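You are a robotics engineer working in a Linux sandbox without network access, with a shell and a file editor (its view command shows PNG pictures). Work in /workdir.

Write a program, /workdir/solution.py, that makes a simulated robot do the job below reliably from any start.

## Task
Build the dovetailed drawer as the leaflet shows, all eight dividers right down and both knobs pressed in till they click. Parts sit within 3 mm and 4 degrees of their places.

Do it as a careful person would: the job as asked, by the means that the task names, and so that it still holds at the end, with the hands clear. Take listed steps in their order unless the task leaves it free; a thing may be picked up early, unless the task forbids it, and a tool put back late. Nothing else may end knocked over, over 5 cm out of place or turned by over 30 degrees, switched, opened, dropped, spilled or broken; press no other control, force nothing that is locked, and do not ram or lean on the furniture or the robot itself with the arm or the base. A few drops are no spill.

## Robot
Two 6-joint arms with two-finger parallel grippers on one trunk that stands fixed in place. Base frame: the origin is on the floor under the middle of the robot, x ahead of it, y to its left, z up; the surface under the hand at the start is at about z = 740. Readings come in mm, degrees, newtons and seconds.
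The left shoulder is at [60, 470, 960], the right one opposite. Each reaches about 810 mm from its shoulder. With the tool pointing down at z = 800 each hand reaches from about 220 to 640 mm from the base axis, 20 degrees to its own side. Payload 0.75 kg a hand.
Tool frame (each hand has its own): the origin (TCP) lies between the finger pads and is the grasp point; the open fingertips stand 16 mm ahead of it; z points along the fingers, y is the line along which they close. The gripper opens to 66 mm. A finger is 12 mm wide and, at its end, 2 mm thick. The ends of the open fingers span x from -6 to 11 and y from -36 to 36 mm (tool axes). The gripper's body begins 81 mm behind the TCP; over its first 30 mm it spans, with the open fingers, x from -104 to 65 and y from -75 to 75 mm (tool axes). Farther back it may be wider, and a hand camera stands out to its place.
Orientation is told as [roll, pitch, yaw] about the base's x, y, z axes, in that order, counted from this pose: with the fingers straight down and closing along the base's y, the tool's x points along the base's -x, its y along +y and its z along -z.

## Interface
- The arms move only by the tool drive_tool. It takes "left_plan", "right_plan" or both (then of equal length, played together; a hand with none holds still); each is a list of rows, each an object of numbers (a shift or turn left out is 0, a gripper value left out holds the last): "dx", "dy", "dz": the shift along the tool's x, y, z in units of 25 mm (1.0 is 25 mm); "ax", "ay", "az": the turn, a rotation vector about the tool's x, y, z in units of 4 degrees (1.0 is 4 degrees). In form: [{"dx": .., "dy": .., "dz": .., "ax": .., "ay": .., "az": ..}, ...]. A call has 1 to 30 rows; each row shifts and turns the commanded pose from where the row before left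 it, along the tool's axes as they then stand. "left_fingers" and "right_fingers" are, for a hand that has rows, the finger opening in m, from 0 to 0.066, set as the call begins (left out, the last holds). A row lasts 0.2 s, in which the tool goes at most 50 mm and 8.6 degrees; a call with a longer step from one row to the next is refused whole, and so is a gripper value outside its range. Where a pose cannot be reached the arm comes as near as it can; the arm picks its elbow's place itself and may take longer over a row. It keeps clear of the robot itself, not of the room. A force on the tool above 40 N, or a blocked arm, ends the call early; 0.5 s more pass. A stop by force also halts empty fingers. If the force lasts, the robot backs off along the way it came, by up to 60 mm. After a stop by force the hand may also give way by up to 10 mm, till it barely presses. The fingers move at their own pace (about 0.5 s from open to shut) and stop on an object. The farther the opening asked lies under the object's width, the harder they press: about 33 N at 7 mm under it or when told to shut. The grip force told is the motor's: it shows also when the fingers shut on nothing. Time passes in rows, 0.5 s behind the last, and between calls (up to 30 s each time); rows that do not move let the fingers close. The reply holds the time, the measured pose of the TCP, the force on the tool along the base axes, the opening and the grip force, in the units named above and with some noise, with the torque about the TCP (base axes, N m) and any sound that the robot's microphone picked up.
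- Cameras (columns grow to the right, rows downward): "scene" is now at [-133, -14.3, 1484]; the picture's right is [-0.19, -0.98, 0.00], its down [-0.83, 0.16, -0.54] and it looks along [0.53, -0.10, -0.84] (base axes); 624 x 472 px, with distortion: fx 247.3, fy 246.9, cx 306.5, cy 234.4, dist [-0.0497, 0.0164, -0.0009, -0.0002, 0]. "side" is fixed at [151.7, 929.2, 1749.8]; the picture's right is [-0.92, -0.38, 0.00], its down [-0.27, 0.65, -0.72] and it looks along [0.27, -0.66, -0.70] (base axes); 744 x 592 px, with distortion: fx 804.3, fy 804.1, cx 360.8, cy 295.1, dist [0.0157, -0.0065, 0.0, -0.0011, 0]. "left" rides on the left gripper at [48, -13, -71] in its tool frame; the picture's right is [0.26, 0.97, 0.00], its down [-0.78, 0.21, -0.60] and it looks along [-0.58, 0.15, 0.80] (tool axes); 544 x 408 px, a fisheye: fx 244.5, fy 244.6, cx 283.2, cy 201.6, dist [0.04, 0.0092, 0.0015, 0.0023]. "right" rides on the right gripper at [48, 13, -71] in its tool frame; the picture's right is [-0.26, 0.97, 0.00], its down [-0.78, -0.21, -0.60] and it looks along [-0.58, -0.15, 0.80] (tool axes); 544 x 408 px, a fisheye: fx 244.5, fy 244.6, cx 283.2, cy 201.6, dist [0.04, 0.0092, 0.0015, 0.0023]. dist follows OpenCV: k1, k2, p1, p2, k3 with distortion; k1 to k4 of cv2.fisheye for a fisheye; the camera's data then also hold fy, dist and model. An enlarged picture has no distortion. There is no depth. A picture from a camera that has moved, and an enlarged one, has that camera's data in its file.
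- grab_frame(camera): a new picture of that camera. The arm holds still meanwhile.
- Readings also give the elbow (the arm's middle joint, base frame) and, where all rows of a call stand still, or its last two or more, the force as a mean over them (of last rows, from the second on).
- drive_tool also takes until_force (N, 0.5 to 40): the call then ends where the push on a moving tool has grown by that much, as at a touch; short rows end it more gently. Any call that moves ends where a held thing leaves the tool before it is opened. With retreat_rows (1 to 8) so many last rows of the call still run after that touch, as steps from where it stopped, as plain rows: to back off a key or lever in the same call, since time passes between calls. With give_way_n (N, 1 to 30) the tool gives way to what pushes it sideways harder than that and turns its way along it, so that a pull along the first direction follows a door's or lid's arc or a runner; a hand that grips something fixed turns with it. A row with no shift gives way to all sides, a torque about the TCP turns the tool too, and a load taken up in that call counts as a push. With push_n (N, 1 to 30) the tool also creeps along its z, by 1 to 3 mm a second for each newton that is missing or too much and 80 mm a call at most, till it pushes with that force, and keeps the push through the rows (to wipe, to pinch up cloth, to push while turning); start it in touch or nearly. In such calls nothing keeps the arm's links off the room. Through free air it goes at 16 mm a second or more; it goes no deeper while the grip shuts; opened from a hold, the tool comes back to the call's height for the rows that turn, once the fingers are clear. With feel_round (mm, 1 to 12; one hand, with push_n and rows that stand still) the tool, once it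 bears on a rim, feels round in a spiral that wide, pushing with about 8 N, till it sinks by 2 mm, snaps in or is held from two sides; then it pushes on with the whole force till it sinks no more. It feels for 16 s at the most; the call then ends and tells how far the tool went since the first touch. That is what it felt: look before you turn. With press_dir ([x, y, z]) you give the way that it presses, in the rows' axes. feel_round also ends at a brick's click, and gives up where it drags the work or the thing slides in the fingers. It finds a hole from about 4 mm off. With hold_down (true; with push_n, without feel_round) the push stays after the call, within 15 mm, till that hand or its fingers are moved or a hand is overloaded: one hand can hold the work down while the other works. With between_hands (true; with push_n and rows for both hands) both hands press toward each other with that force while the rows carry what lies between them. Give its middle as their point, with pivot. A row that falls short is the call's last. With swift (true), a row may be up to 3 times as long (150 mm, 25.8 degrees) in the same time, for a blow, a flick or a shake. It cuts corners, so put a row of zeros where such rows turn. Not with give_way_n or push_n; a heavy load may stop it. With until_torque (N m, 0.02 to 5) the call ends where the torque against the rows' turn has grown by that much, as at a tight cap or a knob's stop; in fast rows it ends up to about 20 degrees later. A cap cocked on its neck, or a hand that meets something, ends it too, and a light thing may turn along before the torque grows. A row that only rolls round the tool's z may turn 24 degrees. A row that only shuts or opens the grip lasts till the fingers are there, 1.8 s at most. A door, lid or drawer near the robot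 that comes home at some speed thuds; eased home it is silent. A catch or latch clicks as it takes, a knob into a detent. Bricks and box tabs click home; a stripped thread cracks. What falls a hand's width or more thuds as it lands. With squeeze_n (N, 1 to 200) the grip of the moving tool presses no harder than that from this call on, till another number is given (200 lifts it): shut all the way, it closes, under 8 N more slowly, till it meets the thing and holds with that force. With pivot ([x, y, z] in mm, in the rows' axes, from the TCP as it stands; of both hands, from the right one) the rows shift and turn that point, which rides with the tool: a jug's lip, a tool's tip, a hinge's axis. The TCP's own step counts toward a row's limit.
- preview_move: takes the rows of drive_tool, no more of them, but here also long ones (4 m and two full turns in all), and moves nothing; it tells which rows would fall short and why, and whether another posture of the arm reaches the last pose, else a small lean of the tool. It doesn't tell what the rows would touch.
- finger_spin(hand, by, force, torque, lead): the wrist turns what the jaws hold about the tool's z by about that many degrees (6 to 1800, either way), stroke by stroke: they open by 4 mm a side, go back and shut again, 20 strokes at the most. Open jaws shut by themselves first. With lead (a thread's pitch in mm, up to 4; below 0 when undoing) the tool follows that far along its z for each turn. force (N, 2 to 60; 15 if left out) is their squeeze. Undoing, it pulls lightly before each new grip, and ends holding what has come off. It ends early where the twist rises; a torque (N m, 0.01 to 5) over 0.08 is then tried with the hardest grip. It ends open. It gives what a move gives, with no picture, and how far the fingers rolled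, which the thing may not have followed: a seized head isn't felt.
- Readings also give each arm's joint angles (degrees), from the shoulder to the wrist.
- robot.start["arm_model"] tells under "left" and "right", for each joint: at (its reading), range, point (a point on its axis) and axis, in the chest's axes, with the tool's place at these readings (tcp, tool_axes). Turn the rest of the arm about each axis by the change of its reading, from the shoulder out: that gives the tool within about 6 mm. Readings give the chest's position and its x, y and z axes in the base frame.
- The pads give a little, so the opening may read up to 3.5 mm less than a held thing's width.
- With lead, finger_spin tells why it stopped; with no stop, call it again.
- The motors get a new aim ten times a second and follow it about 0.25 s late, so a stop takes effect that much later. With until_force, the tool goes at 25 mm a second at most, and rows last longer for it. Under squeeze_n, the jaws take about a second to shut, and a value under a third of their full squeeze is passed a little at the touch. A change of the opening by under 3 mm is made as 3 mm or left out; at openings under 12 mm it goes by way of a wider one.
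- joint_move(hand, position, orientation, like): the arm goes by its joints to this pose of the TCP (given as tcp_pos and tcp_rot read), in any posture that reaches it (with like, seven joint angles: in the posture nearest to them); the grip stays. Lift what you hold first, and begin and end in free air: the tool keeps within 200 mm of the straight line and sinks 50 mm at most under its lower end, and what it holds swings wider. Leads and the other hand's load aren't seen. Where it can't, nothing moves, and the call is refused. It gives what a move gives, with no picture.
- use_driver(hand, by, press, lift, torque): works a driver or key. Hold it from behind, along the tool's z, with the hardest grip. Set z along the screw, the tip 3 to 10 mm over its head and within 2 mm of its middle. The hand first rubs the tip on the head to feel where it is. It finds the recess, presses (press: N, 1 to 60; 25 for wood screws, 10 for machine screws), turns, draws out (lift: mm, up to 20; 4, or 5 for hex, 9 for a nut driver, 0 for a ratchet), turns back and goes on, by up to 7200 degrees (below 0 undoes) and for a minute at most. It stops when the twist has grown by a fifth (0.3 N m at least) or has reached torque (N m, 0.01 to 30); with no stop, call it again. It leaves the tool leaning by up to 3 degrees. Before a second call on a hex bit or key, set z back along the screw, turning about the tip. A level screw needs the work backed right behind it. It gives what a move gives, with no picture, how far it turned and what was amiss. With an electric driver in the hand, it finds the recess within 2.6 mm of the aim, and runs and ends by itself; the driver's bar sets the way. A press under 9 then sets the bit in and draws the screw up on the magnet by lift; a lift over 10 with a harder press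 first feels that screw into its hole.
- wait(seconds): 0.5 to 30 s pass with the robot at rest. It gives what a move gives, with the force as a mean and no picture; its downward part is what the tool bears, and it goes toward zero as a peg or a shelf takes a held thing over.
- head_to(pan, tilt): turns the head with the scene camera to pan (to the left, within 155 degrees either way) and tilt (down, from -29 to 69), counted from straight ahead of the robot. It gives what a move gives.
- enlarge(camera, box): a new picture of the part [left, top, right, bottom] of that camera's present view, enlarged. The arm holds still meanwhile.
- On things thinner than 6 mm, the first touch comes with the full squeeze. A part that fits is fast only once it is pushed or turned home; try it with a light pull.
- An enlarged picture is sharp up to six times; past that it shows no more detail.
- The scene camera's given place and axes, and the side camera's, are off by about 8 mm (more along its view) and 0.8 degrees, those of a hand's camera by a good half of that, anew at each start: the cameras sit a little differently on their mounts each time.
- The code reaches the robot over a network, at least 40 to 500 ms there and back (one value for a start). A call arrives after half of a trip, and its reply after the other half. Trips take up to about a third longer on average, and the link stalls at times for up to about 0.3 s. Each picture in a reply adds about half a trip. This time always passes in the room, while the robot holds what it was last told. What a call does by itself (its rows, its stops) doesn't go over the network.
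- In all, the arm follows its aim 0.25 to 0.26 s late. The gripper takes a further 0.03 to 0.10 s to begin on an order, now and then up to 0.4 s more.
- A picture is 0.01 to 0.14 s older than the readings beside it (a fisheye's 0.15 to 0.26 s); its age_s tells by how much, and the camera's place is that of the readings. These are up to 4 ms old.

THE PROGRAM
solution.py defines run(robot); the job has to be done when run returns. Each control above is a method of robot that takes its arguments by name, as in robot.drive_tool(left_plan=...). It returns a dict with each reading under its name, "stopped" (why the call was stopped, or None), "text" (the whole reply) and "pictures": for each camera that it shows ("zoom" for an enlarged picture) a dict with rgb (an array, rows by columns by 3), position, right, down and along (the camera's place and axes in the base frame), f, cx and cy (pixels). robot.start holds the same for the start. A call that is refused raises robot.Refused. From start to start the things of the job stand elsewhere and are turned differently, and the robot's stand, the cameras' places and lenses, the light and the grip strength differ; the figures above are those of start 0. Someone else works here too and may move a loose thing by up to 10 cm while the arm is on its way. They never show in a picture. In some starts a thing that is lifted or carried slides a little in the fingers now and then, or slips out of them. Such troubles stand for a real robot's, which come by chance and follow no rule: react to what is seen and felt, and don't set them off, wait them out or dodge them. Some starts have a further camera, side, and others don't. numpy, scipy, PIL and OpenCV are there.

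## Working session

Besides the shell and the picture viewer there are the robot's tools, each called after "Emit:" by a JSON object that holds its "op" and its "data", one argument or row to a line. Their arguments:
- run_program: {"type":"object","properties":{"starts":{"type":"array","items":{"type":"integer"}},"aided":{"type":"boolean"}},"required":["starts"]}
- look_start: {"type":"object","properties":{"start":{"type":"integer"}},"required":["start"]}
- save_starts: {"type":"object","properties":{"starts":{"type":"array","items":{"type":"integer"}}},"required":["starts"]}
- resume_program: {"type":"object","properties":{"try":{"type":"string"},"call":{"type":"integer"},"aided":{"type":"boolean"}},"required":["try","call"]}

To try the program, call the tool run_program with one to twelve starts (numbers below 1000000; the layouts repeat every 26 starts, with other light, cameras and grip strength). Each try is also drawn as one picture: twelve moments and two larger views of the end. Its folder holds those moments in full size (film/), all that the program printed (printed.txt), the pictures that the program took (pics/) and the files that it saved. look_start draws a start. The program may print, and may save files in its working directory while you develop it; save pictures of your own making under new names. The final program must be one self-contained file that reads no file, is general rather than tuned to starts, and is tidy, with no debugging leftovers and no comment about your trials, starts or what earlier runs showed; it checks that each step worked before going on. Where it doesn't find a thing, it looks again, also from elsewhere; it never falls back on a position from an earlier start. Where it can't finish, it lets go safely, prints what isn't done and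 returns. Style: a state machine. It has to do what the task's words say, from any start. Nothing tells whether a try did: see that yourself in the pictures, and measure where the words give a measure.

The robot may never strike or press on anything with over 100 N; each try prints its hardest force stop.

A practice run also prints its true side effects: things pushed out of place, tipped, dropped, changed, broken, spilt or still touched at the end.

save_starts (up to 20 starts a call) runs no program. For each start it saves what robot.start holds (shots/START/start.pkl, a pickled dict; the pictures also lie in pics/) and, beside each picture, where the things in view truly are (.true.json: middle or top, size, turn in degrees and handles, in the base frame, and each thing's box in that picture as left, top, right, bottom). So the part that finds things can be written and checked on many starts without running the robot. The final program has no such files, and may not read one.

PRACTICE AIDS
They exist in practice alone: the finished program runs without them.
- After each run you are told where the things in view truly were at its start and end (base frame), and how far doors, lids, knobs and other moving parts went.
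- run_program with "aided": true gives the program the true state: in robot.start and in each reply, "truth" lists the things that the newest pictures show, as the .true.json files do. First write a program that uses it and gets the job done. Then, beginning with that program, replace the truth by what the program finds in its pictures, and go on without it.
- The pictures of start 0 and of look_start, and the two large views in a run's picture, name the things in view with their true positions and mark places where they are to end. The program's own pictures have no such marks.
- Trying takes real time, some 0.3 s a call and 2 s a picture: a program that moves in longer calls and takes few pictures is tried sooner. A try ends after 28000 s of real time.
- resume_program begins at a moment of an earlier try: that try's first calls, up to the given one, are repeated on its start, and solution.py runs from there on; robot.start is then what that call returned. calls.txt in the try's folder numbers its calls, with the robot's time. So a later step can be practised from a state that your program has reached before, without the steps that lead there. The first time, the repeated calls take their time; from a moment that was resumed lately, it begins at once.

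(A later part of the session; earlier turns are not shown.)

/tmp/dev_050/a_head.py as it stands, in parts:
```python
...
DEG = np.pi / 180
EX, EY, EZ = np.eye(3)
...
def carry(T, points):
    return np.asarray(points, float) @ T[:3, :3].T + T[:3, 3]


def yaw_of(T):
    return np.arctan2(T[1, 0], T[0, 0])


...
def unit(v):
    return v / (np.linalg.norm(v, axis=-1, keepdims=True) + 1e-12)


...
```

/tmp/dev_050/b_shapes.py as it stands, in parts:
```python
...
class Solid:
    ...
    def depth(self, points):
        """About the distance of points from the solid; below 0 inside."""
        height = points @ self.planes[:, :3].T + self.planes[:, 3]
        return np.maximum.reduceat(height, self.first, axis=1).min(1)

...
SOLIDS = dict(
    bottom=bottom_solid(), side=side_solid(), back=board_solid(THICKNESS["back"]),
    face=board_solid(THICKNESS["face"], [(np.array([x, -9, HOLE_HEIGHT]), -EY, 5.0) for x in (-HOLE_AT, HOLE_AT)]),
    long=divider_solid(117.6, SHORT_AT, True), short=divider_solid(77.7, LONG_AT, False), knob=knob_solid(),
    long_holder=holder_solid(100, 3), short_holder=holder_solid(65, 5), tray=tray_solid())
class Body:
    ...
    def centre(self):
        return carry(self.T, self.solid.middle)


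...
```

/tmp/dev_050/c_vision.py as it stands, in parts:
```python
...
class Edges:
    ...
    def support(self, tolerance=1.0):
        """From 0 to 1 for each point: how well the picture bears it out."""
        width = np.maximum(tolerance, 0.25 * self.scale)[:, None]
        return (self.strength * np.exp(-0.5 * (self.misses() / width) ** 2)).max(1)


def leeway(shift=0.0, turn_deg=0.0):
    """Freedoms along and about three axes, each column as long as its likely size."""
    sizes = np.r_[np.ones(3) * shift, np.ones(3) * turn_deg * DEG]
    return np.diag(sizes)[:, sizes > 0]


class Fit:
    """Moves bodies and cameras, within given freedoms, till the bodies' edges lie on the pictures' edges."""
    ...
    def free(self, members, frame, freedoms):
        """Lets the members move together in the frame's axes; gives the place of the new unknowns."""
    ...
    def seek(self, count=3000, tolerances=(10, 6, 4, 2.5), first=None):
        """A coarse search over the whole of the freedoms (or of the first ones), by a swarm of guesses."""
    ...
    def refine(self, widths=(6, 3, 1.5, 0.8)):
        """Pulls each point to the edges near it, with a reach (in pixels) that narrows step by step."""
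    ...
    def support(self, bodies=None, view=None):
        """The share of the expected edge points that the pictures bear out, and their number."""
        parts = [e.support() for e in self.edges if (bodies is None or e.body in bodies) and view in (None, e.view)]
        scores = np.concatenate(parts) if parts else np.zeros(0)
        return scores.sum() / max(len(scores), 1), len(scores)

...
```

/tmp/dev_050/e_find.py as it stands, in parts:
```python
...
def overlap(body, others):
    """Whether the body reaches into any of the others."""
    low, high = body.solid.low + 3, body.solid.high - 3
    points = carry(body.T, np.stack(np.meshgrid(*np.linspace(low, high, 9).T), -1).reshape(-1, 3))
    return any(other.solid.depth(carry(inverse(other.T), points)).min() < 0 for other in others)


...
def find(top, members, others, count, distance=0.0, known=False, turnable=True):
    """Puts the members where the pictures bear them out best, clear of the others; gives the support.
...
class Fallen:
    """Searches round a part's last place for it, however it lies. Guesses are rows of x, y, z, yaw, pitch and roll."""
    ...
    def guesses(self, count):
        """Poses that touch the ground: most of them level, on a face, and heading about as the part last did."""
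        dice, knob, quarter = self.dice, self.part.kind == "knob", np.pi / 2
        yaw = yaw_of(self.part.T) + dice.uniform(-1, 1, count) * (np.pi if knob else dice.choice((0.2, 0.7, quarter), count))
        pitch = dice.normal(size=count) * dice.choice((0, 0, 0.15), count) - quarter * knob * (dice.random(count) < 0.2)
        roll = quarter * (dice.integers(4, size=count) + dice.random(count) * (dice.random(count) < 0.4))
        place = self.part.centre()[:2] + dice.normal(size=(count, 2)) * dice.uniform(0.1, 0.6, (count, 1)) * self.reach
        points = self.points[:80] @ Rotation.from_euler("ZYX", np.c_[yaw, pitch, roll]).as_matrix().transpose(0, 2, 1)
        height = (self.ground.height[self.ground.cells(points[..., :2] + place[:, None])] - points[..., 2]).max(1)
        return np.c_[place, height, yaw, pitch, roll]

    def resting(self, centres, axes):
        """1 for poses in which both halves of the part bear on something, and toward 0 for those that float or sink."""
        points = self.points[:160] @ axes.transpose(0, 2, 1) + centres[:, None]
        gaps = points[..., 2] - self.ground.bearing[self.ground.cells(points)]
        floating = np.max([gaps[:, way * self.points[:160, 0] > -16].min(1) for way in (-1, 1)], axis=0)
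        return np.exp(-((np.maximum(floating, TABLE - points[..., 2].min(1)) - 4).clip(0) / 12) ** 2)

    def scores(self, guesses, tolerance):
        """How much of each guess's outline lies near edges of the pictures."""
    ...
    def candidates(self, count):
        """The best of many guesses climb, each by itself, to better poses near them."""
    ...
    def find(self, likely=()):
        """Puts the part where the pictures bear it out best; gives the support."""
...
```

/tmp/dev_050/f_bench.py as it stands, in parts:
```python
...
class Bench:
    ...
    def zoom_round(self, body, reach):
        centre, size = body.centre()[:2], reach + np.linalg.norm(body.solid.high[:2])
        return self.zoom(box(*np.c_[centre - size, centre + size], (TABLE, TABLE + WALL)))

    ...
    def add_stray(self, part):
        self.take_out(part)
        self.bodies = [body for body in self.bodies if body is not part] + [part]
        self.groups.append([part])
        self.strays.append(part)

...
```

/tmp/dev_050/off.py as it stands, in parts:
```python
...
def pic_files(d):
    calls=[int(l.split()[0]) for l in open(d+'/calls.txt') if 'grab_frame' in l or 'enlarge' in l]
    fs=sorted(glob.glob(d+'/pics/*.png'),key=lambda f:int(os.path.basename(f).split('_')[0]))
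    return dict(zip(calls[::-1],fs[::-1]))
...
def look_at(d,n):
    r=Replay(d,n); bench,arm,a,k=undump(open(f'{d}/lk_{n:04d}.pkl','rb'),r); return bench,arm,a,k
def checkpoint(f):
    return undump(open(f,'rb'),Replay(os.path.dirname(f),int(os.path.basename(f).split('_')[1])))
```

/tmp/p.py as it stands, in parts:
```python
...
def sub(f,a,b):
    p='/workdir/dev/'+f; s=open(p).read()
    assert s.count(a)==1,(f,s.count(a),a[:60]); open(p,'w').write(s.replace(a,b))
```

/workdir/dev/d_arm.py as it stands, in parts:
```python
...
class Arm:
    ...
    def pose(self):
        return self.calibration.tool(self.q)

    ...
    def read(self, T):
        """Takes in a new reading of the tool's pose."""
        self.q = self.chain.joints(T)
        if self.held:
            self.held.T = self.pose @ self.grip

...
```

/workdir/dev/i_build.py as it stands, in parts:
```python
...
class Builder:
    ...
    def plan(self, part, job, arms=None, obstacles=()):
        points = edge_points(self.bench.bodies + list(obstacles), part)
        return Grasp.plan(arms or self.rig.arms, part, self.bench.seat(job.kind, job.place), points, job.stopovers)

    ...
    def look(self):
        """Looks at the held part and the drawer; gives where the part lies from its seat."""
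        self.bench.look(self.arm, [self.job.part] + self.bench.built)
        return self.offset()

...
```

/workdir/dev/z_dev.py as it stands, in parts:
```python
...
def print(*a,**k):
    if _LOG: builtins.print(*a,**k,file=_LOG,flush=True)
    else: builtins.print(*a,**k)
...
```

View /workdir/pics/m.png

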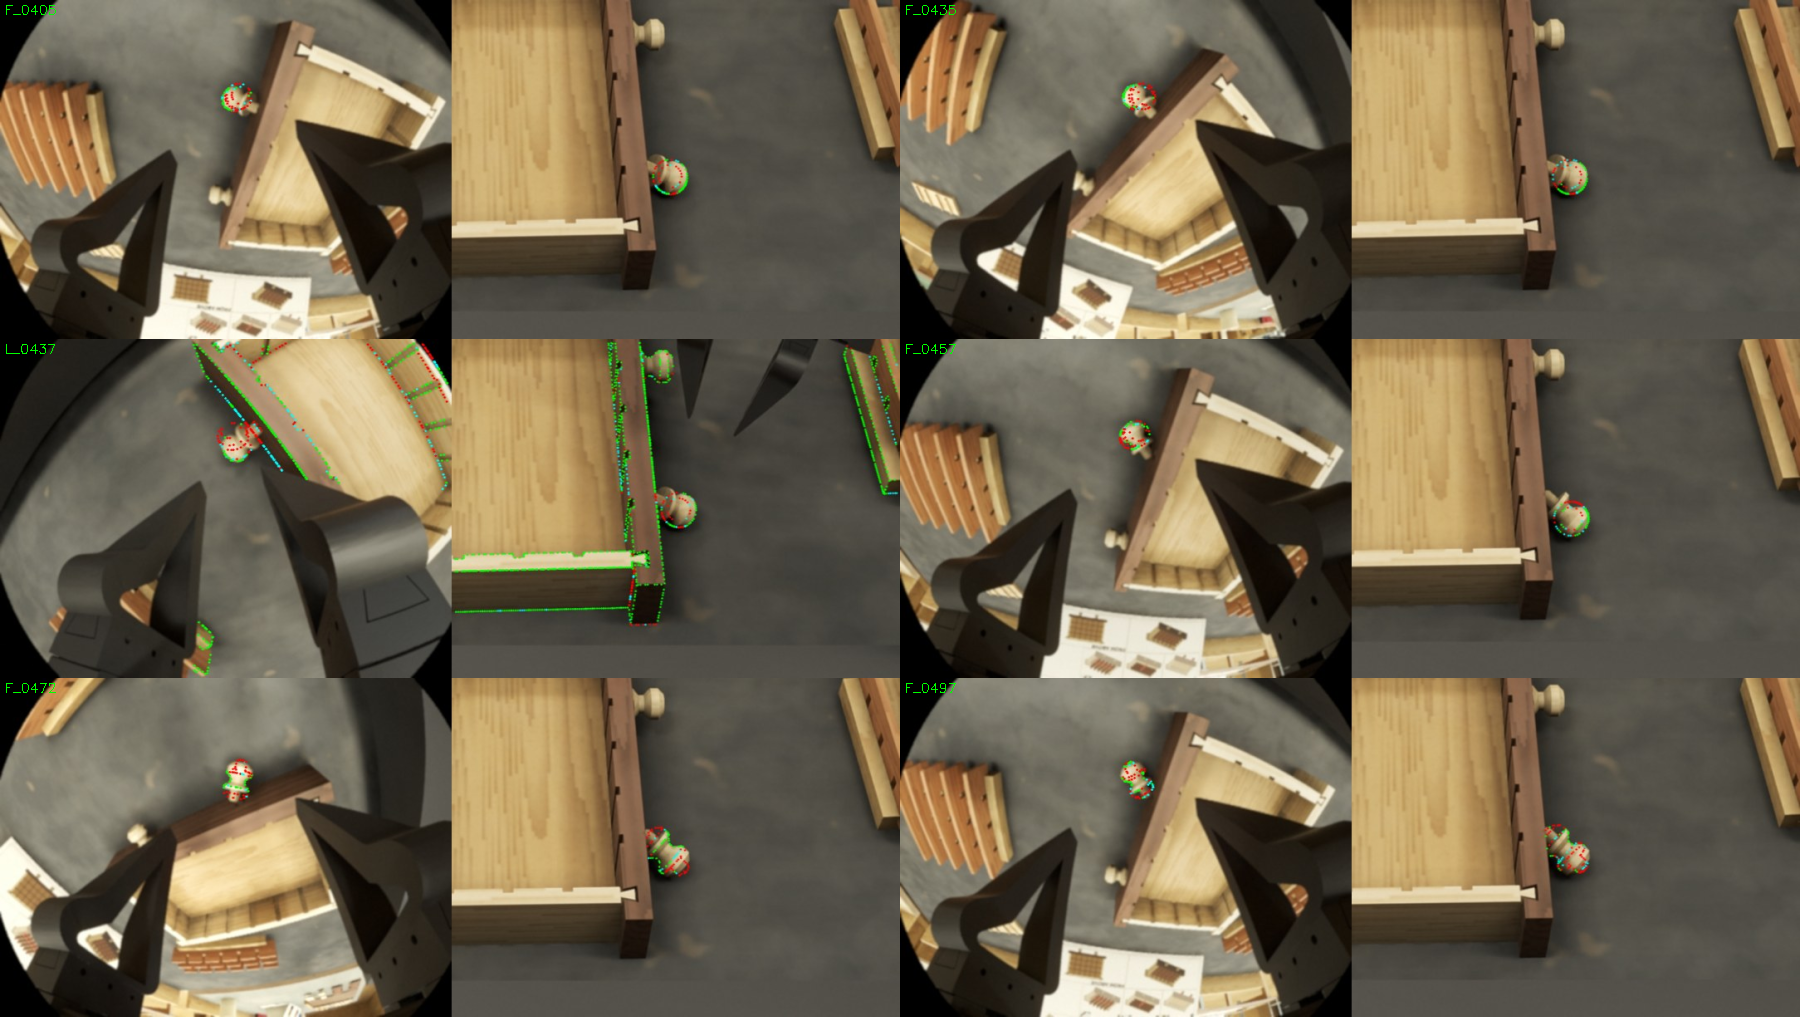

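```bash
cd /workdir; cat /tmp/s1.py; cat dev/off.py; sed -n 1,80p dev/b_shapes.py | head -120
```

```text
exec(open('/workdir/dev/off.py').read())
def rpy(T): return Rotation.from_matrix(T[:3,:3]).as_euler('ZYX',degrees=True).round(0)
def redo(f):
    d=os.path.dirname(f); st=checkpoint(f); B=st.__self__; bench=B.bench; part=bench.lost[0]; job=B.job
    n0=int(os.path.basename(f).split('_')[1]); P=pic_files(d); n1=min(k for k in P if k>n0); B.rig.robot.n=n1-1
    reach=60+30*job.troubles; last=part.T; likely=[part.T]+[job.origin]*(job.origin is not None and part is job.part)
    head=bench.zoom_round(part,reach); t=time.time(); s=Fallen([head],part,bench.bodies,reach,bench.table_rim).find(likely)
    o='%s %d %s  %.2f %s %s %.0fs'%(d[-11:],n0,part.kind,s,part.centre().round().astype(int),rpy(part.T).astype(int),time.time()-t)
    if s>.5: likely,reach=likely+[part.T],30
    else: part.T=last
    n2=min(k for k in P if k>n1)-1
    b2,arm,a,k=look_at(d,n2); hand=b2.look(arm).views[0]; t=time.time()
    s=Fallen([hand,head],part,b2.bodies,reach,bench.table_rim).find(likely)
    print(o,'| %.2f %s %s %.0fs'%(s,part.centre().round().astype(int),rpy(part.T).astype(int),time.time()-t),flush=True)
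if __name__=='__main__':
    for f in sum((sorted(glob.glob(g)) for g in sys.argv[1:]),[]):
        try: redo(f)
        except Exception as e: print(f,repr(e)[:100])
import pickle,json,glob,time,sys,os
for _f in sorted(glob.glob('/workdir/dev/[a-y]_*.py')): exec(compile(open(_f).read(),_f,'exec'))
np.set_printoptions(precision=2,suppress=True,linewidth=200,floatmode='fixed',sign=' ')
def load(path):
    p=pickle.load(open(path+'.pkl','rb')) if os.path.exists(path+'.pkl') else json.load(open(path+'.json'))
    p['rgb']=cv2.imread(path+'.png')[:,:,::-1].copy(); return p
def start(n): return pickle.load(open(f'/workdir/shots/{n%26}/start.pkl','rb'))
def truth_things(n):
    th={}
    for f in glob.glob(f'/workdir/shots/{n%26}/pics/*.true.json'):
        for t in json.load(open(f))['things']: th[(t['name'],tuple(t['centre']))]=t
    return list(th.values())
def truth_bodies(n):
    out=[];L=[];S=[];K=[]
    for t in truth_things(n):
        x,y,_=t['centre'];a=t['yaw']*DEG;nm=t['name']
        if 'bottom' in nm: out.append(Body('bottom',flat(x,y,740,a)))
        elif 'side' in nm: out.append(Body('side',flat(x,y,740,a-np.pi/2)))
        elif 'back' in nm: out.append(Body('back',flat(x,y,740,a)))
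        elif 'face' in nm: out.append(Body('face',flat(x,y,740,a)))
        elif 'long' in nm: L.append((x,y,a))
        elif 'short' in nm: S.append((x,y,a))
        elif 'knob' in nm: K.append((x,y,a))
    for G,h,k,n_ in((L,'long_holder','long',3),(S,'short_holder','short',5)):
        G=np.array(G); c=G.mean(0); d=G[np.argmax(G[:,1])]-G[np.argmin(G[:,1])]; a=np.arctan2(-d[0],d[1])
        H=flat(c[0],c[1],740,a); out.append(Body(h,H))
        out+=[Body(k,H@pose((0,(i-(n_-1)/2)*35,8))) for i in range(n_)]
    c=np.mean(K,0); H=flat(c[0],c[1],740,c[2]+np.pi/2); out.append(Body('tray',H))
    out+=[Body('knob',H@pose((7.8,s*30,20))) for s in(-1,1)]
    return out
def draw(view,fit=None,bodies=None,scale=1,crop=None):
    im=np.clip(view.rgb,0,255).astype(np.uint8)[:,:,::-1].copy()
    if scale!=1: im=cv2.resize(im,None,fx=scale,fy=scale,interpolation=cv2.INTER_CUBIC)
    if fit is not None: es=[e for e in fit.edges if e.view is view]
    else:
        es=[e for e in(Edges(view,b,bodies,4) for b in bodies) if len(e)]
        for e in es: e.search(4)
    for e in es:
        uv=(view.pixels(e.points())+.5)*scale-.5
        for (u,v),s in zip(uv,e.support()):
            cv2.circle(im,(int(u*16),int(v*16)),14,(0,255,0) if s>.5 else (255,255,0) if s>.2 else (0,0,255),-1,cv2.LINE_AA,4)
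    return im
def montage(ims,cols,w=None,out='/workdir/pics/m.png'):
    if w: ims=[cv2.resize(i,None,fx=w/i.shape[1],fy=w/i.shape[1],interpolation=cv2.INTER_AREA) for i in ims]
    w=max(i.shape[1] for i in ims); rows=[]
    for k in range(0,len(ims),cols):
        r=ims[k:k+cols]; h=max(i.shape[0] for i in r)
        r=[cv2.copyMakeBorder(i,0,h-i.shape[0],0,w-i.shape[1],0) for i in r]+[np.zeros((h,w,3),np.uint8)]*(cols-len(r)); rows.append(np.hstack(r))
    cv2.imwrite(out,np.vstack(rows))
def plot(series,size=(460,330),title=''):
    im=np.full((size[1],size[0],3),255,np.uint8); P=np.vstack([np.c_[x,y] for x,y,*_ in series]); lo,hi=P.min(0),P.max(0); hi=hi+1e-9
    f=lambda x,y:np.c_[40+(np.array(x)-lo[0])/(hi[0]-lo[0])*(size[0]-50),size[1]-25-(np.array(y)-lo[1])/(hi[1]-lo[1])*(size[1]-45)].astype(np.int32)
    for (x,y,*o),c in zip(series,[(200,0,0),(0,0,220),(0,150,0),(0,140,200),(150,0,150),(90,90,90)]*5):
        p=f(x,y)
        if not o: cv2.polylines(im,[p],False,c,1,cv2.LINE_AA)
        for q in p: cv2.circle(im,tuple(map(int,q)),2,c,-1)
    for t,at in((title,(60,14)),('%.2f'%lo[0],(35,size[1]-6)),('%.2f'%hi[0],(size[0]-50,size[1]-6)),('%.2f'%lo[1],(0,size[1]-25)),('%.2f'%hi[1],(0,25))): cv2.putText(im,t,at,0,.42,(0,0,0),1)
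    return im
_draw=draw
exec(open('/workdir/dev/z_dev.py').read().split('CUR={}')[0]); draw=_draw
np.set_printoptions(precision=2,suppress=True,linewidth=200,floatmode='fixed',sign=' ')
def pic_files(d):
    calls=[int(l.split()[0]) for l in open(d+'/calls.txt') if 'grab_frame' in l or 'enlarge' in l]
    fs=sorted(glob.glob(d+'/pics/*.png'),key=lambda f:int(os.path.basename(f).split('_')[0]))
    return dict(zip(calls[::-1],fs[::-1]))
class Replay:
    """serves the pictures of a run from call n+1 on"""
    def __init__(s,d,n): s.d,s.n=d,n
    def pic(s):
        s.n+=1; f=pic_files(s.d)[s.n]; p=load(f[:-4]); p['position']=p.get('position'); return {'pictures':{f[:-4].split('_')[-1]:p}}
    def grab_frame(s,camera): return s.pic()
    def enlarge(s,camera,box): return s.pic()
def look_at(d,n):
    r=Replay(d,n); bench,arm,a,k=undump(open(f'{d}/lk_{n:04d}.pkl','rb'),r); return bench,arm,a,k
def checkpoint(f):
    return undump(open(f,'rb'),Replay(os.path.dirname(f),int(os.path.basename(f).split('_')[1])))


# ---------------------------------------------------------------- solids

class Solid:
    """A union of convex pieces, with points spread along its outer edges."""

    STEP = 1.5

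    def __init__(self, pieces, rings=(), edges=True, top=None):
        self.corners = [np.array(p, float) for p in pieces]
        hulls = [ConvexHull(c) for c in self.corners]
        planes = [h.equations[np.unique(h.equations.round(4), axis=0, return_index=True)[1]] for h in hulls]
        self.planes = np.vstack(planes)
        self.first = np.cumsum([0] + [len(p) for p in planes[:-1]])
        cloud = np.vstack(self.corners)
        self.low, self.high = cloud.min(0), cloud.max(0)
        self.middle, self.top = (self.low + self.high) / 2, top or self.high[2]
        if edges:
            rows = [self.true_edges(np.concatenate([self.edge_points(h) for h in hulls]))]
            rows += [self.ring_points(*ring) for ring in rings]
            self.point, self.along, self.normal1, self.normal2, self.into1, self.into2 = \
                np.concatenate(rows).transpose(1, 0, 2)
            self.rank = (np.arange(len(self.point)) * 0.618034) % 1

    def edge_points(self, hull):
        rows = []
        for i, simplex in enumerate(hull.simplices):
            for k, j in enumerate(hull.neighbors[i]):
                n1, n2 = hull.equations[i, :3], hull.equations[j, :3]
                if j < i or n1 @ n2 > 0.9999:
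                    continue
                a, b = hull.points[np.delete(simplex, k)]
                count = max(1, round(np.linalg.norm(b - a) / self.STEP))
                into1, into2 = -unit(n2 - n1 * (n1 @ n2)), -unit(n1 - n2 * (n1 @ n2))
                rows += [(a + (b - a) * (s + 0.5) / count, unit(b - a), n1, n2, into1, into2) for s in range(count)]
        return np.array(rows)

    def true_edges(self, rows):
        """Drops the points where another piece covers an edge or carries one of its faces on."""
        point, _, n1, n2, into1, into2 = rows.transpose(1, 0, 2)
        probes = [point - 0.3 * into1 - 0.02 * n1, point - 0.3 * into2 - 0.02 * n2, point + 0.2 * unit(n1 + n2)]
        return rows[np.all([self.depth(p) > 0 for p in probes], axis=0)]

    @staticmethod
    def ring_points(centre, normal, radius):
        """The rim of a round hole in a face."""
        angle = np.arange(24)[:, None] * np.pi / 12
        out = np.cos(angle) * EZ + np.sin(angle) * np.cross(normal, EZ)
        face = np.tile(normal, (24, 1))
        return np.stack([centre + radius * out, np.cross(face, out), face, face, out, -out], axis=1)

    def depth(self, points):
        """About the distance of points from the solid; below 0 inside."""
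        height = points @ self.planes[:, :3].T + self.planes[:, 3]
        return np.maximum.reduceat(height, self.first, axis=1).min(1)

    def first_hit(self, eye, points, grow=0.0):
        """Where the rays from the eye through the points enter the solid (1 is at the point)."""
        out = np.full(len(points), np.inf)
        rays = points - eye
        with np.errstate(divide="ignore", invalid="ignore"):
            a, b = (self.low - grow - 0.1 - eye) / rays, (self.high + grow + 0.1 - eye) / rays
            near = np.maximum(np.minimum(a, b).max(1), 0) < np.maximum(a, b).min(1)
            if near.any():
                slope = rays[near] @ self.planes[:, :3].T + 1e-12
                cut = (grow - self.planes[:, 3] - self.planes[:, :3] @ eye) / slope
                enter = np.maximum.reduceat(np.where(slope < 0, cut, -np.inf), self.first, axis=1)
                leave = np.minimum.reduceat(np.where(slope > 0, cut, np.inf), self.first, axis=1)
                out[near] = np.where((enter < leave) & (enter > 0), enter, np.inf).min(1)
        return out


def box(xs, ys, zs):
    return [(x, y, z) for x in xs for y in ys for z in zs]


def spans(start, end, centres, width):
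    """What is left of start..end between cuts of this width."""
    marks = [start] + [c + s * width / 2 for c in centres for s in (-1, 1)] + [end]
```

```bash
cd /workdir; sed -n 1,330p dev/c_vision.py
```

```text
# ---------------------------------------------------------------- pictures

class Frame:
    """A pose that a fit may move, such as a camera's; pictures taken from one place share it."""

    def __init__(self, T):
        self.T = T


def camera_pose(picture):
    axes = np.array([picture["right"], picture["down"], picture["along"]]).T
    return pose(picture["position"], Rotation.from_matrix(axes).as_matrix())


class View:
    """One picture with its lens. Screens are bodies that may hide things, but are not looked for."""

    def __init__(self, picture, camera, screens=()):
        self.camera, self.screens = camera, list(screens)
        self.rgb = cv2.GaussianBlur(picture["rgb"].astype(np.float32), (0, 0), 0.6)
        self.height, self.width = self.rgb.shape[:2]
        self.focal = np.array([picture["f"], picture.get("fy", picture["f"])])
        self.centre = np.array([picture["cx"], picture["cy"]]) + PIXEL_SHIFT
        self.model, self.dist = picture.get("model"), picture.get("dist")
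        self.chamfer, self.unexplained = None, 1

    def pixels(self, points):
        """Columns and rows of base-frame points; far outside the picture for what the lens can't see."""
        x, y, z = carry(inverse(self.camera.T), points).T
        k = self.dist
        if self.model == "fisheye":
            radius = np.hypot(x, y) + 1e-9
            angle = np.arctan2(radius, z)
            seen = angle < 66 * DEG
            scale = angle * np.polyval([k[3], k[2], k[1], k[0], 1], angle ** 2) / radius
            x, y = x * scale, y * scale
        else:
            seen = np.hypot(x, y) < 2.5 * z
            x, y = x / np.where(seen, z, 1e3), y / np.where(seen, z, 1e3)
            if self.model == "radial":
                r2 = x * x + y * y
                gain = np.polyval([k[4], k[1], k[0], 1], r2)
                x, y = (x * gain + 2 * k[2] * x * y + k[3] * (r2 + 2 * x * x),
                        y * gain + k[2] * (r2 + 2 * y * y) + 2 * k[3] * x * y)
        return np.where(seen[:, None], np.c_[x, y] * self.focal + self.centre, -1e4)

    def slopes(self, points):
        """How the pixels move with the points: n x 2 x 3."""
        here = self.pixels(points)
        return np.stack([self.pixels(points + 0.01 * e) - here for e in np.eye(3)], axis=2).clip(-1, 1) * 100

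    def inside(self, uv, margin=0):
        return ((uv >= margin) & (uv < np.array([self.width, self.height]) - 1 - margin)).all(-1)

    def colours(self, uv):
        """The picture at pixels given as rows x columns x 2."""
        uv = uv.astype(np.float32)
        return cv2.remap(self.rgb, uv[..., 0], uv[..., 1], cv2.INTER_LINEAR, borderMode=cv2.BORDER_REPLICATE)

    def overlook(self, bodies):
        """From now on, searches pass over the edges of these bodies."""
        self.chamfer, self.unexplained = None, np.ones(self.rgb.shape[:2], np.uint8)
        for body in bodies:
            for u, v in Edges(self, body, bodies, 1).origin.round().astype(int).tolist():
                cv2.circle(self.unexplained, (u, v), 2, 0, -1)

    def edge_distances(self):
        """Pixels to the nearest edge, by its sort (outline, lit crease) and by the way that it faces."""
        if self.chamfer is None:
            smooth = cv2.GaussianBlur(self.rgb, (0, 0), 0.7)
            maps = []
            for feature, least in ((woodness(smooth), 0.03), (np.log(smooth.sum(2) + 60), 0.025)):
                gx, gy = (cv2.Sobel(feature, cv2.CV_32F, i, 1 - i) * 125 for i in (1, 0))
                found = cv2.Canny(gx.astype(np.int16), gy.astype(np.int16), least * 700, least * 1000, L2gradient=True)
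                found = found * self.unexplained > 0
                facing = np.arctan2(-gy[found], -gx[found])
                for k in range(FACINGS):
                    blank = np.ones(found.shape, np.uint8)
                    blank[found] = np.abs(wrap(facing - k * 2 * np.pi / FACINGS)) > 22 * DEG
                    distance = cv2.distanceTransform(blank, cv2.DIST_L2, 3)
                    distance[[0, -1]] = distance[:, [0, -1]] = 255
                    maps.append(np.minimum(distance, 255).astype(np.uint8))
            self.chamfer = np.array(maps)
        return self.chamfer

    def hits(self, bodies, points, grow=0.0):
        eye = self.camera.T[:3, 3]
        out = np.full(len(points), np.inf)
        for body in bodies:
            back = inverse(body.T)
            out = np.minimum(out, body.solid.first_hit(carry(back, eye), carry(back, points), grow))
        return out


PIXEL_SHIFT = -0.5
FACINGS = 16


def woodness(rgb):
    """Higher on every wood, pale or dark, than on the grey table and the robot."""
    rgb = rgb + 15
    return np.log(rgb[..., 0] / rgb[..., 2]) + 0.3 * np.log(rgb.sum(-1))


class Edges:
    """The points of a body's edges that a view should show, and the edges that it shows near them."""

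    OUTLINE, LIT, OTHER = range(3)

    def __init__(self, view, body, others, spacing):
        self.view, self.body = view, body
        solid, axes, eye = body.solid, body.T[:3, :3], view.camera.T[:3, 3]
        sight = unit(carry(inverse(body.T), eye) - solid.point)
        facing1, facing2 = (sight * solid.normal1).sum(1), (sight * solid.normal2).sum(1)
        bend = (solid.normal1 * solid.normal2).sum(1)
        outline = np.minimum(facing1, facing2) < 0
        crease = ((bend < 0.85) | (bend > 0.9999)) & (body.kind != "finger")
        keep = (np.maximum(facing1, facing2) > 0) & (outline | crease)
        points = carry(body.T, solid.point)
        uv = view.pixels(points)
        step = view.pixels(points + solid.along @ axes.T * 0.01) - uv
        length = np.linalg.norm(step, axis=1) * 100 * solid.STEP
        index = np.flatnonzero(keep & view.inside(uv, 4) & (solid.rank * spacing < length) & (length < 100))
        bodies = [body] + [b for b in others if b is not body]
        reach = np.linalg.norm(points[index] - eye, axis=1)
        index = index[(view.hits(bodies, points[index], -0.1) > 1 - 0.5 / reach)
                      & (view.hits(view.screens, points[index]) > 1)]

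        # The normal points away from the face that is seen (of an outline) or lit (of a crease).
        up1, up2 = solid.normal1[index] @ axes[2], solid.normal2[index] @ axes[2]
        outline = outline[index]
        first = np.where(outline, facing1[index] > facing2[index], up1 >= up2)
        into = np.where(first[:, None], solid.into1[index], solid.into2[index]) @ axes.T
        points, slopes = points[index], view.slopes(points[index])
        normal = unit(step[index][:, ::-1] * (1, -1))
        normal *= -np.sign(np.einsum("ni,nij,nj->n", normal, slopes, into) + 1e-9)[:, None]
        across = np.einsum("ni,nij->nj", normal, slopes)
        beyond = points + across * 3 / ((across ** 2).sum(1, keepdims=True) + 1e-9)
        clear = np.isinf(view.hits(bodies, beyond))
        lit = ~outline & ((np.abs(up1 - up2) > 0.5) | (bend[index] > 0.9999))
        self.sort = np.where(outline & clear, self.OUTLINE, np.where(lit, self.LIT, self.OTHER))
        self.local, self.normal, self.origin = solid.point[index], normal, uv[index]
        self.scale, self.facing = np.linalg.norm(across, axis=1), unit(across)

    def __len__(self):
        return len(self.local)

    def points(self):
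        return carry(self.body.T, self.local)

    def search(self, radius):
        """Finds the four clearest edges across each point, within so many pixels."""
        steps = np.arange(-radius - 2, radius + 3)
        line = self.origin[:, None] + steps[:, None] * self.normal[:, None]
        tangent = self.normal[:, None, ::-1] * (1, -1)
        rgb = sum(self.view.colours(line + k * tangent) for k in (-1.5, 0, 1.5)) / 3
        change = rgb[:, :-2] - rgb[:, 2:]
        size = np.linalg.norm(change, axis=2)
        level = np.linalg.norm(rgb[:, 1:-1], axis=2) + 60
        light = rgb.sum(2)
        wood = -light if self.body.kind == "finger" else woodness(rgb)
        agree = np.select([self.sort[:, None] == self.OUTLINE, self.sort[:, None] == self.LIT],
                          [wood[:, :-4] > wood[:, 4:], light[:, :-4] > light[:, 4:]], True)
        before, here, after = size[:, :-2], size[:, 1:-1], size[:, 2:]
        contrast = here / level[:, 1:-1]
        strength = contrast ** 2 / (contrast ** 2 + 0.08 ** 2) * np.where(agree, 1, 0.1)
        strength *= (here >= before) & (here > after) & self.view.inside(line[:, 2:-2], 1)
        offset = steps[2:-2] + 0.5 * (before - after) / (before - 2 * here + after - 1e-6)
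        best = np.argsort(-strength, axis=1)[:, :4]
        self.strength = np.take_along_axis(strength, best, 1)
        self.offset = np.where(self.strength > 0, np.take_along_axis(offset, best, 1), 1e3)

    def misses(self):
        """Pixels from each point to each of the edges found across it."""
        return self.offset - ((self.view.pixels(self.points()) - self.origin) * self.normal).sum(1)[:, None]

    def support(self, tolerance=1.0):
        """From 0 to 1 for each point: how well the picture bears it out."""
        width = np.maximum(tolerance, 0.25 * self.scale)[:, None]
        return (self.strength * np.exp(-0.5 * (self.misses() / width) ** 2)).max(1)


def leeway(shift=0.0, turn_deg=0.0):
    """Freedoms along and about three axes, each column as long as its likely size."""
    sizes = np.r_[np.ones(3) * shift, np.ones(3) * turn_deg * DEG]
    return np.diag(sizes)[:, sizes > 0]


class Fit:
    """Moves bodies and cameras, within given freedoms, till the bodies' edges lie on the pictures' edges."""

    def __init__(self, views, bodies, others=()):
        self.views, self.bodies = list(views), list(bodies)
        self.everything = self.bodies + [b for b in others if b not in self.bodies]
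        self.groups, self.home, self.edges, self.frames = [], {}, [], []
        self.value, self.covariance = np.zeros(0), np.zeros((0, 0))

    def free(self, members, frame, freedoms):
        """Lets the members move together in the frame's axes; gives the place of the new unknowns."""
        columns = slice(len(self.value), len(self.value) + freedoms.shape[1])
        self.groups.append((list(members), frame.copy(), freedoms, columns))
        self.value = np.r_[self.value, np.zeros(freedoms.shape[1])]
        for member in members:
            self.home.setdefault(member, member.T)
        return columns

    def slide(self, members, shift, yaw_deg):
        """Lets the members move together on the table."""
        T = self.home.get(members[0], members[0].T)
        frame = flat(*T[:3, 3], yaw_of(T))
        return self.free(members, frame, leeway(np.r_[np.ones(2) * shift, 0], np.array([0, 0, yaw_deg])))

    def apply(self, value):
        """Groups that were named first carry those named later."""
        self.value, self.frames = value, []
        moved = {member: np.eye(4) for member in self.home}
        for members, frame, freedoms, columns in self.groups:
            twist = freedoms @ value[columns]
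            motion = frame @ pose(twist[:3], turn(twist[3:])) @ inverse(frame)
            self.frames.append(moved[members[0]] @ frame @ pose(twist[:3]))
            for member in members:
                moved[member] = moved[member] @ motion
        for member, motion in moved.items():
            member.T = motion @ self.home[member]

    def undo(self):
        self.apply(np.zeros(len(self.value)))

    def motion(self, points, body, camera=None):
        """How points of the body move against the camera with each freedom: n x 3 x freedoms."""
        out = np.zeros((len(points), 3, len(self.value)))
        for (members, _, freedoms, columns), frame in zip(self.groups, self.frames):
            sign = (body in members) - (camera in members)
            if sign:
                shifts, spins = frame[:3, :3] @ freedoms[:3], frame[:3, :3] @ freedoms[3:]
                swing = np.cross(spins.T, (points - frame[:3, 3])[:, None]).transpose(0, 2, 1)
                out[:, :, columns] = sign * (shifts + swing)
        return out

    def gather(self, spacing):
        self.apply(self.value)
        found = [Edges(view, body, self.everything, spacing) for view in self.views for body in self.bodies]
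        self.edges = [e for e in found if len(e)]
        return bool(self.edges)

    def pixel_motion(self, edges):
        points = edges.points()
        return edges.view.slopes(points) @ self.motion(points, edges.body, edges.view.camera)

    def seek(self, count=3000, tolerances=(10, 6, 4, 2.5), first=None):
        """A coarse search over the whole of the freedoms (or of the first ones), by a swarm of guesses."""
        if not self.gather(9):
            return self
        tables, stiffness = [], 0
        stride = 1 + sum(len(e) for e in self.edges) // 700
        for edges in self.edges:
            use = np.flatnonzero(edges.sort != Edges.OTHER)[::stride]
            layer = np.round(np.arctan2(edges.normal[use, 1], edges.normal[use, 0]) / (2 * np.pi) * FACINGS)
            J = self.pixel_motion(edges)[use, :, :first].astype(np.float32)
            if edges.body.kind == "finger":
                layer = (layer + FACINGS / 2) % FACINGS + FACINGS
            else:
                layer = layer % FACINGS + FACINGS * edges.sort[use]
            tables.append((edges.view, layer.astype(int), edges.origin[use], J))
            across = np.einsum("ni,nij->nj", edges.normal[use], J)
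            stiffness = stiffness + across.T @ across
        total = max(1, sum(len(table[1]) for table in tables))
        dice, start = np.random.default_rng(0), self.value[:first]
        swarm = dice.normal(size=(count, len(start))) * dice.uniform(0.3, 1.5, (count, 1))
        swarm[0] = start
        for tolerance in tolerances:
            score = -0.003 * (swarm ** 2).sum(1) * total
            step = (swarm - start).astype(np.float32).T
            for view, layer, origin, J in tables:
                u = (origin[:, :1] + 0.5 + J[:, 0] @ step).clip(0, view.width - 1).astype(int)
                v = (origin[:, 1:] + 0.5 + J[:, 1] @ step).clip(0, view.height - 1).astype(int)
                worth = np.maximum(0, 1 - np.arange(256, dtype=np.float32) / tolerance)
                score += worth[view.edge_distances()[layer[:, None], v, u]].sum(0)
            best = swarm[np.argsort(-score)[:40]]
            spread = np.linalg.inv(2 * np.eye(len(start)) + stiffness / total / (0.4 * tolerance) ** 2)
            noise = dice.normal(size=(count // 3, len(start))) @ np.linalg.cholesky(spread).T
            swarm = np.vstack([best, best[np.arange(len(noise)) % len(best)] + noise * dice.uniform(0.2, 1, (len(noise), 1))])
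        self.apply(np.r_[swarm[0], self.value[len(start):]])
        return self

    def refine(self, widths=(6, 3, 1.5, 0.8)):
        """Pulls each point to the edges near it, with a reach (in pixels) that narrows step by step."""
        self.covariance = np.eye(len(self.value))
        for stage, width in enumerate(widths):
            if stage in (0, len(widths) - 2):
                if not self.gather(5):
                    return self
                for edges in self.edges:
                    edges.search(int(2.5 * width + 3))
            rows = [np.einsum("ni,nij->nj", e.normal, self.pixel_motion(e)) for e in self.edges]
            for _ in range(5):
                normal, pull = np.eye(len(self.value)), -self.value
                for edges, J in zip(self.edges, rows):
                    reach = np.maximum(width, 0.2 * edges.scale)
                    miss = edges.misses()
                    odds = edges.strength * np.exp(-0.5 * (miss / reach[:, None]) ** 2)
                    odds /= odds.sum(1, keepdims=True) + 0.15
                    trust = np.where(edges.sort == Edges.OTHER, 0.15, 0.3) / reach ** 2
                    normal += (J.T * (trust * odds.sum(1))) @ J
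                    pull += J.T @ (trust * (odds * miss).sum(1))
                self.apply(self.value + np.linalg.solve(normal, pull))
            self.covariance = np.linalg.inv(normal)
        return self

    def solve(self, first=None, bias=0.0):
        """Refines both from the start and from a search, and keeps the better; the bias favours the first."""
        results = []
        for search in (False, True):
            self.undo()
            fit = self.seek(first=first).refine() if search else self.refine((3, 2, 1.2, 0.8))
            results.append((fit.support()[0] - 0.001 * self.value @ self.value - bias * search,
                            self.value, self.edges, self.covariance))
        _, value, self.edges, self.covariance = max(results, key=lambda result: result[0])
        self.apply(value)
        return self

    def support(self, bodies=None, view=None):
        """The share of the expected edge points that the pictures bear out, and their number."""
        parts = [e.support() for e in self.edges if (bodies is None or e.body in bodies) and view in (None, e.view)]
        scores = np.concatenate(parts) if parts else np.zeros(0)
        return scores.sum() / max(len(scores), 1), len(scores)

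    def placed(self, bodies, axes=(0, 1)):
```

```bash
cd /workdir; grep -l "fallen knob" runs/*/log.txt; cat > /tmp/k1.py <<'E'
exec(open('/workdir/dev/off.py').read())
def rpy(T): return Rotation.from_matrix(T[:3,:3]).as_euler('ZYX',degrees=True).round(0)
def setup(f):
    d=os.path.dirname(f); st=checkpoint(f); B=st.__self__; bench=B.bench; part=bench.lost[0]
    n0=int(os.path.basename(f).split('_')[1]); P=pic_files(d)
    n2=min(int(os.path.basename(g)[3:7]) for g in glob.glob(d+'/lk_*.pkl') if int(os.path.basename(g)[3:7])>n0)
    n1=max(k for k in P if k<=n2); B.rig.robot.n=n1-1
    head=bench.zoom_round(part,30)
    b2,arm,a,k=look_at(d,n2); hand=b2.look(arm).views[0]
    return B,b2,part,hand,head
if __name__=='__main__':
    B,b2,part,hand,head=setup('runs/051_start124/ck_0401_search.pkl')
    F=Fallen([hand,head],part,b2.bodies,30,B.bench.table_rim)
    seat=B.seat; print(seat[:3,3],rpy(seat))
    g=np.array([[*(seat[:3,3]+(0.3,-16,-9)),yaw_of(seat),p*DEG,0] for p in (-20,-30,-40)]+[[321.4,-108.3,753.2,-14.2*DEG,59.7*DEG,.5]])
    print(F.scores(g,4),F.scores(g,2))
    for gg in g:
        part.T=T=pose(gg[:3],Rotation.from_euler("ZYX",gg[3:]).as_matrix())@pose(-part.solid.middle)
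        fit=Fit(F.views,[part],F.others); fit.free([part], T @ pose(part.solid.middle), leeway(np.array([6, 3, 3]), np.array([6, 2, 2])))
        print(fit.seek(1500,(5,3,2)).refine((2,1.5,1)).support(),part.centre(),rpy(part.T),F.resting(part.centre()[None], part.T[None, :3, :3]),overlap(part,F.others))
    part.T=seat
    for T in F.candidates(12): part.T=T; print(part.centre(),rpy(T))
E
python /tmp/k1.py
```

```text
runs/044_start102/log.txt
runs/044_start90/log.txt
runs/044_start94/log.txt
runs/050_start120/log.txt
runs/050_start121/log.txt
runs/050_start122/log.txt
runs/050_start126/log.txt
runs/051_start124/log.txt
[320.33 -86.86 769.00] [ 92.00   0.00   0.00]
[ 1.00  1.15  1.21  1.08] [ 0.74  0.94  1.04  0.86]
(np.float64(0.4173954036658753), 121) [ 321.84 -102.91  759.70] [ 92.00 -25.00  -1.00] [ 1.00] True
(np.float64(0.6750650486222756), 127) [ 321.95 -101.18  757.22] [ 92.00 -35.00   1.00] [ 1.00] True
(np.float64(0.6626985921396586), 124) [ 321.73 -100.93  757.77] [ 92.00 -38.00  -0.00] [ 1.00] True
(np.float64(0.4247521906232376), 126) [ 322.06 -108.53  752.03] [-13.00  59.00  29.00] [ 0.98] False
[ 321.48 -101.55  758.76] [ 92.00 -39.00  83.00]
[ 322.34 -101.82  755.99] [ 97.00 -39.00 169.00]
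[ 320.74 -102.10  760.08] [  98.00  -44.00 -164.00]
[ 318.15 -108.63  758.35] [169.00 -61.00 -74.00]
[ 317.77 -108.28  758.91] [ 166.00  -58.00 -102.00]
[ 318.44 -109.24  762.16] [-178.00  -70.00  -90.00]
[ 319.47 -108.98  755.66] [ 170.00  -62.00 -157.00]
[ 319.55 -109.86  759.33] [-170.00  -73.00  -99.00]
[ 319.11 -109.07  755.79] [172.00 -62.00 -45.00]
[ 317.89 -108.64  758.97] [ 170.00  -62.00 -104.00]
[ 320.15 -109.82  758.12] [-174.00  -68.00  -99.00]
[ 320.99 -109.45  757.80] [176.00 -70.00 128.00]
```

```bash
cd /workdir; python - <<'E'
exec(open('/tmp/p.py').read())
sub('e_find.py','''    points = carry(body.T, np.stack(np.meshgrid(*np.linspace(low, high, 9).T), -1).reshape(-1, 3))
''','''    points = np.stack(np.meshgrid(*np.linspace(low, high, 9).T), -1).reshape(-1, 3)
    points = carry(body.T, points[body.solid.depth(points) < -2])
''')
E
cat > /tmp/k2.py <<'E'
exec(open('/tmp/k1.py').read().split("if __name__")[0])
for k,s in SOLIDS.items():
    low,high=s.low+3,s.high-3; p=np.stack(np.meshgrid(*np.linspace(low, high, 9).T), -1).reshape(-1, 3); q=p[s.depth(p)<-2]; print(k,len(q),q.min(0),q.max(0))
for f in sorted(glob.glob('runs/051_start124/ck_*_search.pkl')):
    B,b2,part,hand,head=setup(f)
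    F=Fallen([hand,head],part,b2.bodies,30,B.bench.table_rim); s=F.find([part.T]); print(f[-18:],'%.2f'%s,part.centre(),rpy(part.T),end=' ')
    along=part.T[:3,0]; across=unit(np.cross(EZ,along)); part.T=pose(part.T[:3,3],np.c_[along,across,np.cross(along,across)])
    b2.add_stray(part) if part not in b2.bodies else None
    B.bench.add_stray(part); g=B.plan(part,B.job); print(g.arm and g.arm.hand,'cost %.1f lack %.1f'%(g.cost,g.lack),g.opening)
E
python /tmp/k2.py
```

```text
bottom 126 [-87.75 -72.00   3.00] [ 87.75  72.00   3.62]
side 588 [-81.00  -3.00   3.00] [ 81.00   3.00  53.00]
back 567 [-137.00   -5.00    3.00] [ 137.00    5.00   53.00]
face 567 [-137.00   -6.00    3.00] [ 137.00    6.00   53.00]
long 612 [-114.60    0.00    3.00] [ 114.60    0.00   35.00]
short 540 [-74.70   0.00   3.00] [ 74.70   0.00  35.00]
knob 190 [-23.00  -9.00  -9.00] [ 8.00  9.00  9.00]
long_holder 540 [-97.00 -48.00   3.00] [ 97.00  48.00  15.00]
short_holder 666 [-62.00 -83.00   3.00] [ 62.00  83.00  15.00]
tray 324 [-25.00 -57.00   3.00] [ 25.00  57.00   5.62]
ck_0401_search.pkl 0.84 [ 321.44 -100.79  758.24] [ 93.00 -39.00 -93.00] right cost 4.2 lack 0.5 46.0
ck_0416_search.pkl 0.45 [ 320.50 -108.12  754.52] [-13.00  59.00  -0.00] right cost 29.7 lack 5.5 31.0
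ck_0431_search.pkl 0.65 [ 321.24 -101.21  758.47] [ 98.00 -43.00   4.00] right cost 6.1 lack 0.0 46.0
ck_0453_search.pkl 0.88 [317.30 -99.34 754.62] [ 53.00 -22.00 102.00] right cost 10.1 lack 0.0 38.0
ck_0468_search.pkl 0.93 [316.41 -99.17 755.92] [ 52.00 -20.00   2.00] right cost 9.0 lack 0.4 38.0
ck_0478_search.pkl 0.87 [316.82 -99.02 755.68] [  54.00  -24.00 -119.00] right cost 11.6 lack 0.0 46.0
ck_0493_search.pkl 0.81 [316.53 -99.53 755.12] [ 51.00 -18.00 -36.00] right cost 9.0 lack 1.4 38.0
```

```bash
cd /workdir; python - <<'E'
exec(open('/tmp/p.py').read())
sub('e_find.py','depth(points) < -2])','depth(points) < -1.5])')
sub('e_find.py','''dice.choice((0, 0, 0.15), count) - quarter''','''dice.choice((0, 0, 0.6 if knob else 0.15), count) - quarter''')
E
python /tmp/k2.py | tail -7; cat > /tmp/k3.py <<'E'
exec(open('/tmp/k1.py').read().split("if __name__")[0])
for f in sorted(glob.glob('runs/051_start124/ck_*_search.pkl')):
    B,b2,part,hand,head=setup(f)
    F=Fallen([head],part,b2.bodies,120,B.bench.table_rim); s=F.find([part.T]); print(f[-18:],'%.2f'%s,part.centre(),rpy(part.T))
E
python /tmp/k3.py;  python /tmp/s1.py 'runs/050_start126/ck_*_search.pkl' 'runs/050_start117/ck_*_search.pkl'
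```

```text
ck_0401_search.pkl 0.88 [ 322.09 -101.03  757.09] [ 93.00 -37.00 159.00] right cost 3.5 lack 0.0 46.0
ck_0416_search.pkl 0.85 [ 321.50 -100.83  758.24] [ 93.00 -39.00  90.00] right cost 5.3 lack 1.4 46.0
ck_0431_search.pkl 0.71 [ 321.17 -101.02  758.79] [ 96.00 -42.00 175.00] right cost 6.1 lack 0.0 46.0
ck_0453_search.pkl 0.78 [317.55 -99.04 754.87] [  55.00  -26.00 -132.00] right cost 11.3 lack 0.0 46.0
ck_0468_search.pkl 0.97 [316.53 -99.05 756.11] [ 53.00 -22.00  88.00] right cost 11.1 lack 0.0 38.0
ck_0478_search.pkl 0.89 [316.68 -99.05 755.80] [ 54.00 -23.00 -89.00] right cost 10.9 lack 0.0 46.0
ck_0493_search.pkl 0.69 [316.26 -99.70 755.01] [  50.00  -15.00 -108.00] right cost 11.5 lack 1.3 38.0
ck_0401_search.pkl 0.62 [ 317.21 -107.22  760.15] [165.00 -58.00 -83.00]
ck_0416_search.pkl 0.60 [ 316.94 -107.24  760.98] [164.00 -58.00 -79.00]
ck_0431_search.pkl 0.58 [ 322.10 -108.52  752.09] [-14.00  59.00 135.00]
ck_0453_search.pkl 0.76 [318.53 -99.12 753.38] [  55.00  -25.00 -178.00]
ck_0468_search.pkl 0.76 [315.90 -98.54 757.68] [ 55.00 -25.00  37.00]
ck_0478_search.pkl 0.69 [314.95 -98.23 759.20] [ 56.00 -26.00  22.00]
ck_0493_search.pkl 0.84 [312.98 -98.11 762.01] [ 54.00 -24.00 -17.00]
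50_start126 47 side  0.67 [ 507  142  746] [-176    0  -91] 4s | 0.51 [ 507  142  747] [-176    0   90] 5s
50_start126 125 side  0.76 [ 481 -237  757] [-3  0 69] 4s | 0.61 [ 481 -237  757] [-3  0 69] 5s
50_start126 137 side  0.79 [ 483 -228  749] [-5  0 90] 4s | 0.74 [ 485 -228  747] [-5  0 90] 5s
50_start126 150 side  0.68 [ 508 -208  747] [-5  0 89] 4s | 0.49 [ 509 -208  746] [-5  0 90] 5s
50_start126 298 knob  0.59 [ 665 -341  771] [-21  42  24] 3s | 0.52 [ 669 -343  768] [-22  41  23] 5s
50_start126 307 knob  0.61 [ 671 -343  765] [-21  42 -36] 4s | 0.53 [ 672 -344  764] [-20  43  89] 5s
50_start126 361 knob  0.60 [ 669 -346  765] [-25  40  95] 3s | 0.52 [ 673 -349  764] [  -6   55 -167] 5s
50_start117 68 side  0.69 [ 527 -208  765] [  5   0  35] 4s | 0.54 [ 525 -208  767] [  5   0  35] 6s
50_start117 120 side  0.69 [ 528 -209  763] [  5   0  35] 4s | 0.54 [ 525 -208  767] [  5   0  35] 5s
50_start117 138 side  0.67 [ 533 -200  763] [  4   0  42] 4s | 0.56 [ 531 -199  765] [  4   0  42] 6s
50_start117 155 side  0.74 [ 529 -182  759] [  5   0  67] 4s | 0.64 [ 531 -183  757] [  5   0  65] 5s
50_start117 167 side  0.82 [ 523 -173  762] [   5    1 -110] 4s | 0.69 [ 530 -175  755] [  5   0  71] 5s
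50_start117 180 side  0.61 [ 506 -143  772] [   4    3  168] 5s | 0.37 [ 508 -142  775] [   4    3  166] 5s
50_start117 190 side  0.66 [ 492 -144  775] [  3   9 -14] 5s | 0.51 [ 525 -170  747] [  5   0  88] 6s
50_start117 202 side  0.69 [ 502 -150  746] [  5   0  85] 5s | 0.48 [ 500 -149  747] [  5   0  89] 5s
50_start117 212 side  0.69 [ 503 -150  744] [  5   0  86] 5s | 0.69 [ 501 -150  747] [  5   0 -97] 5s
```

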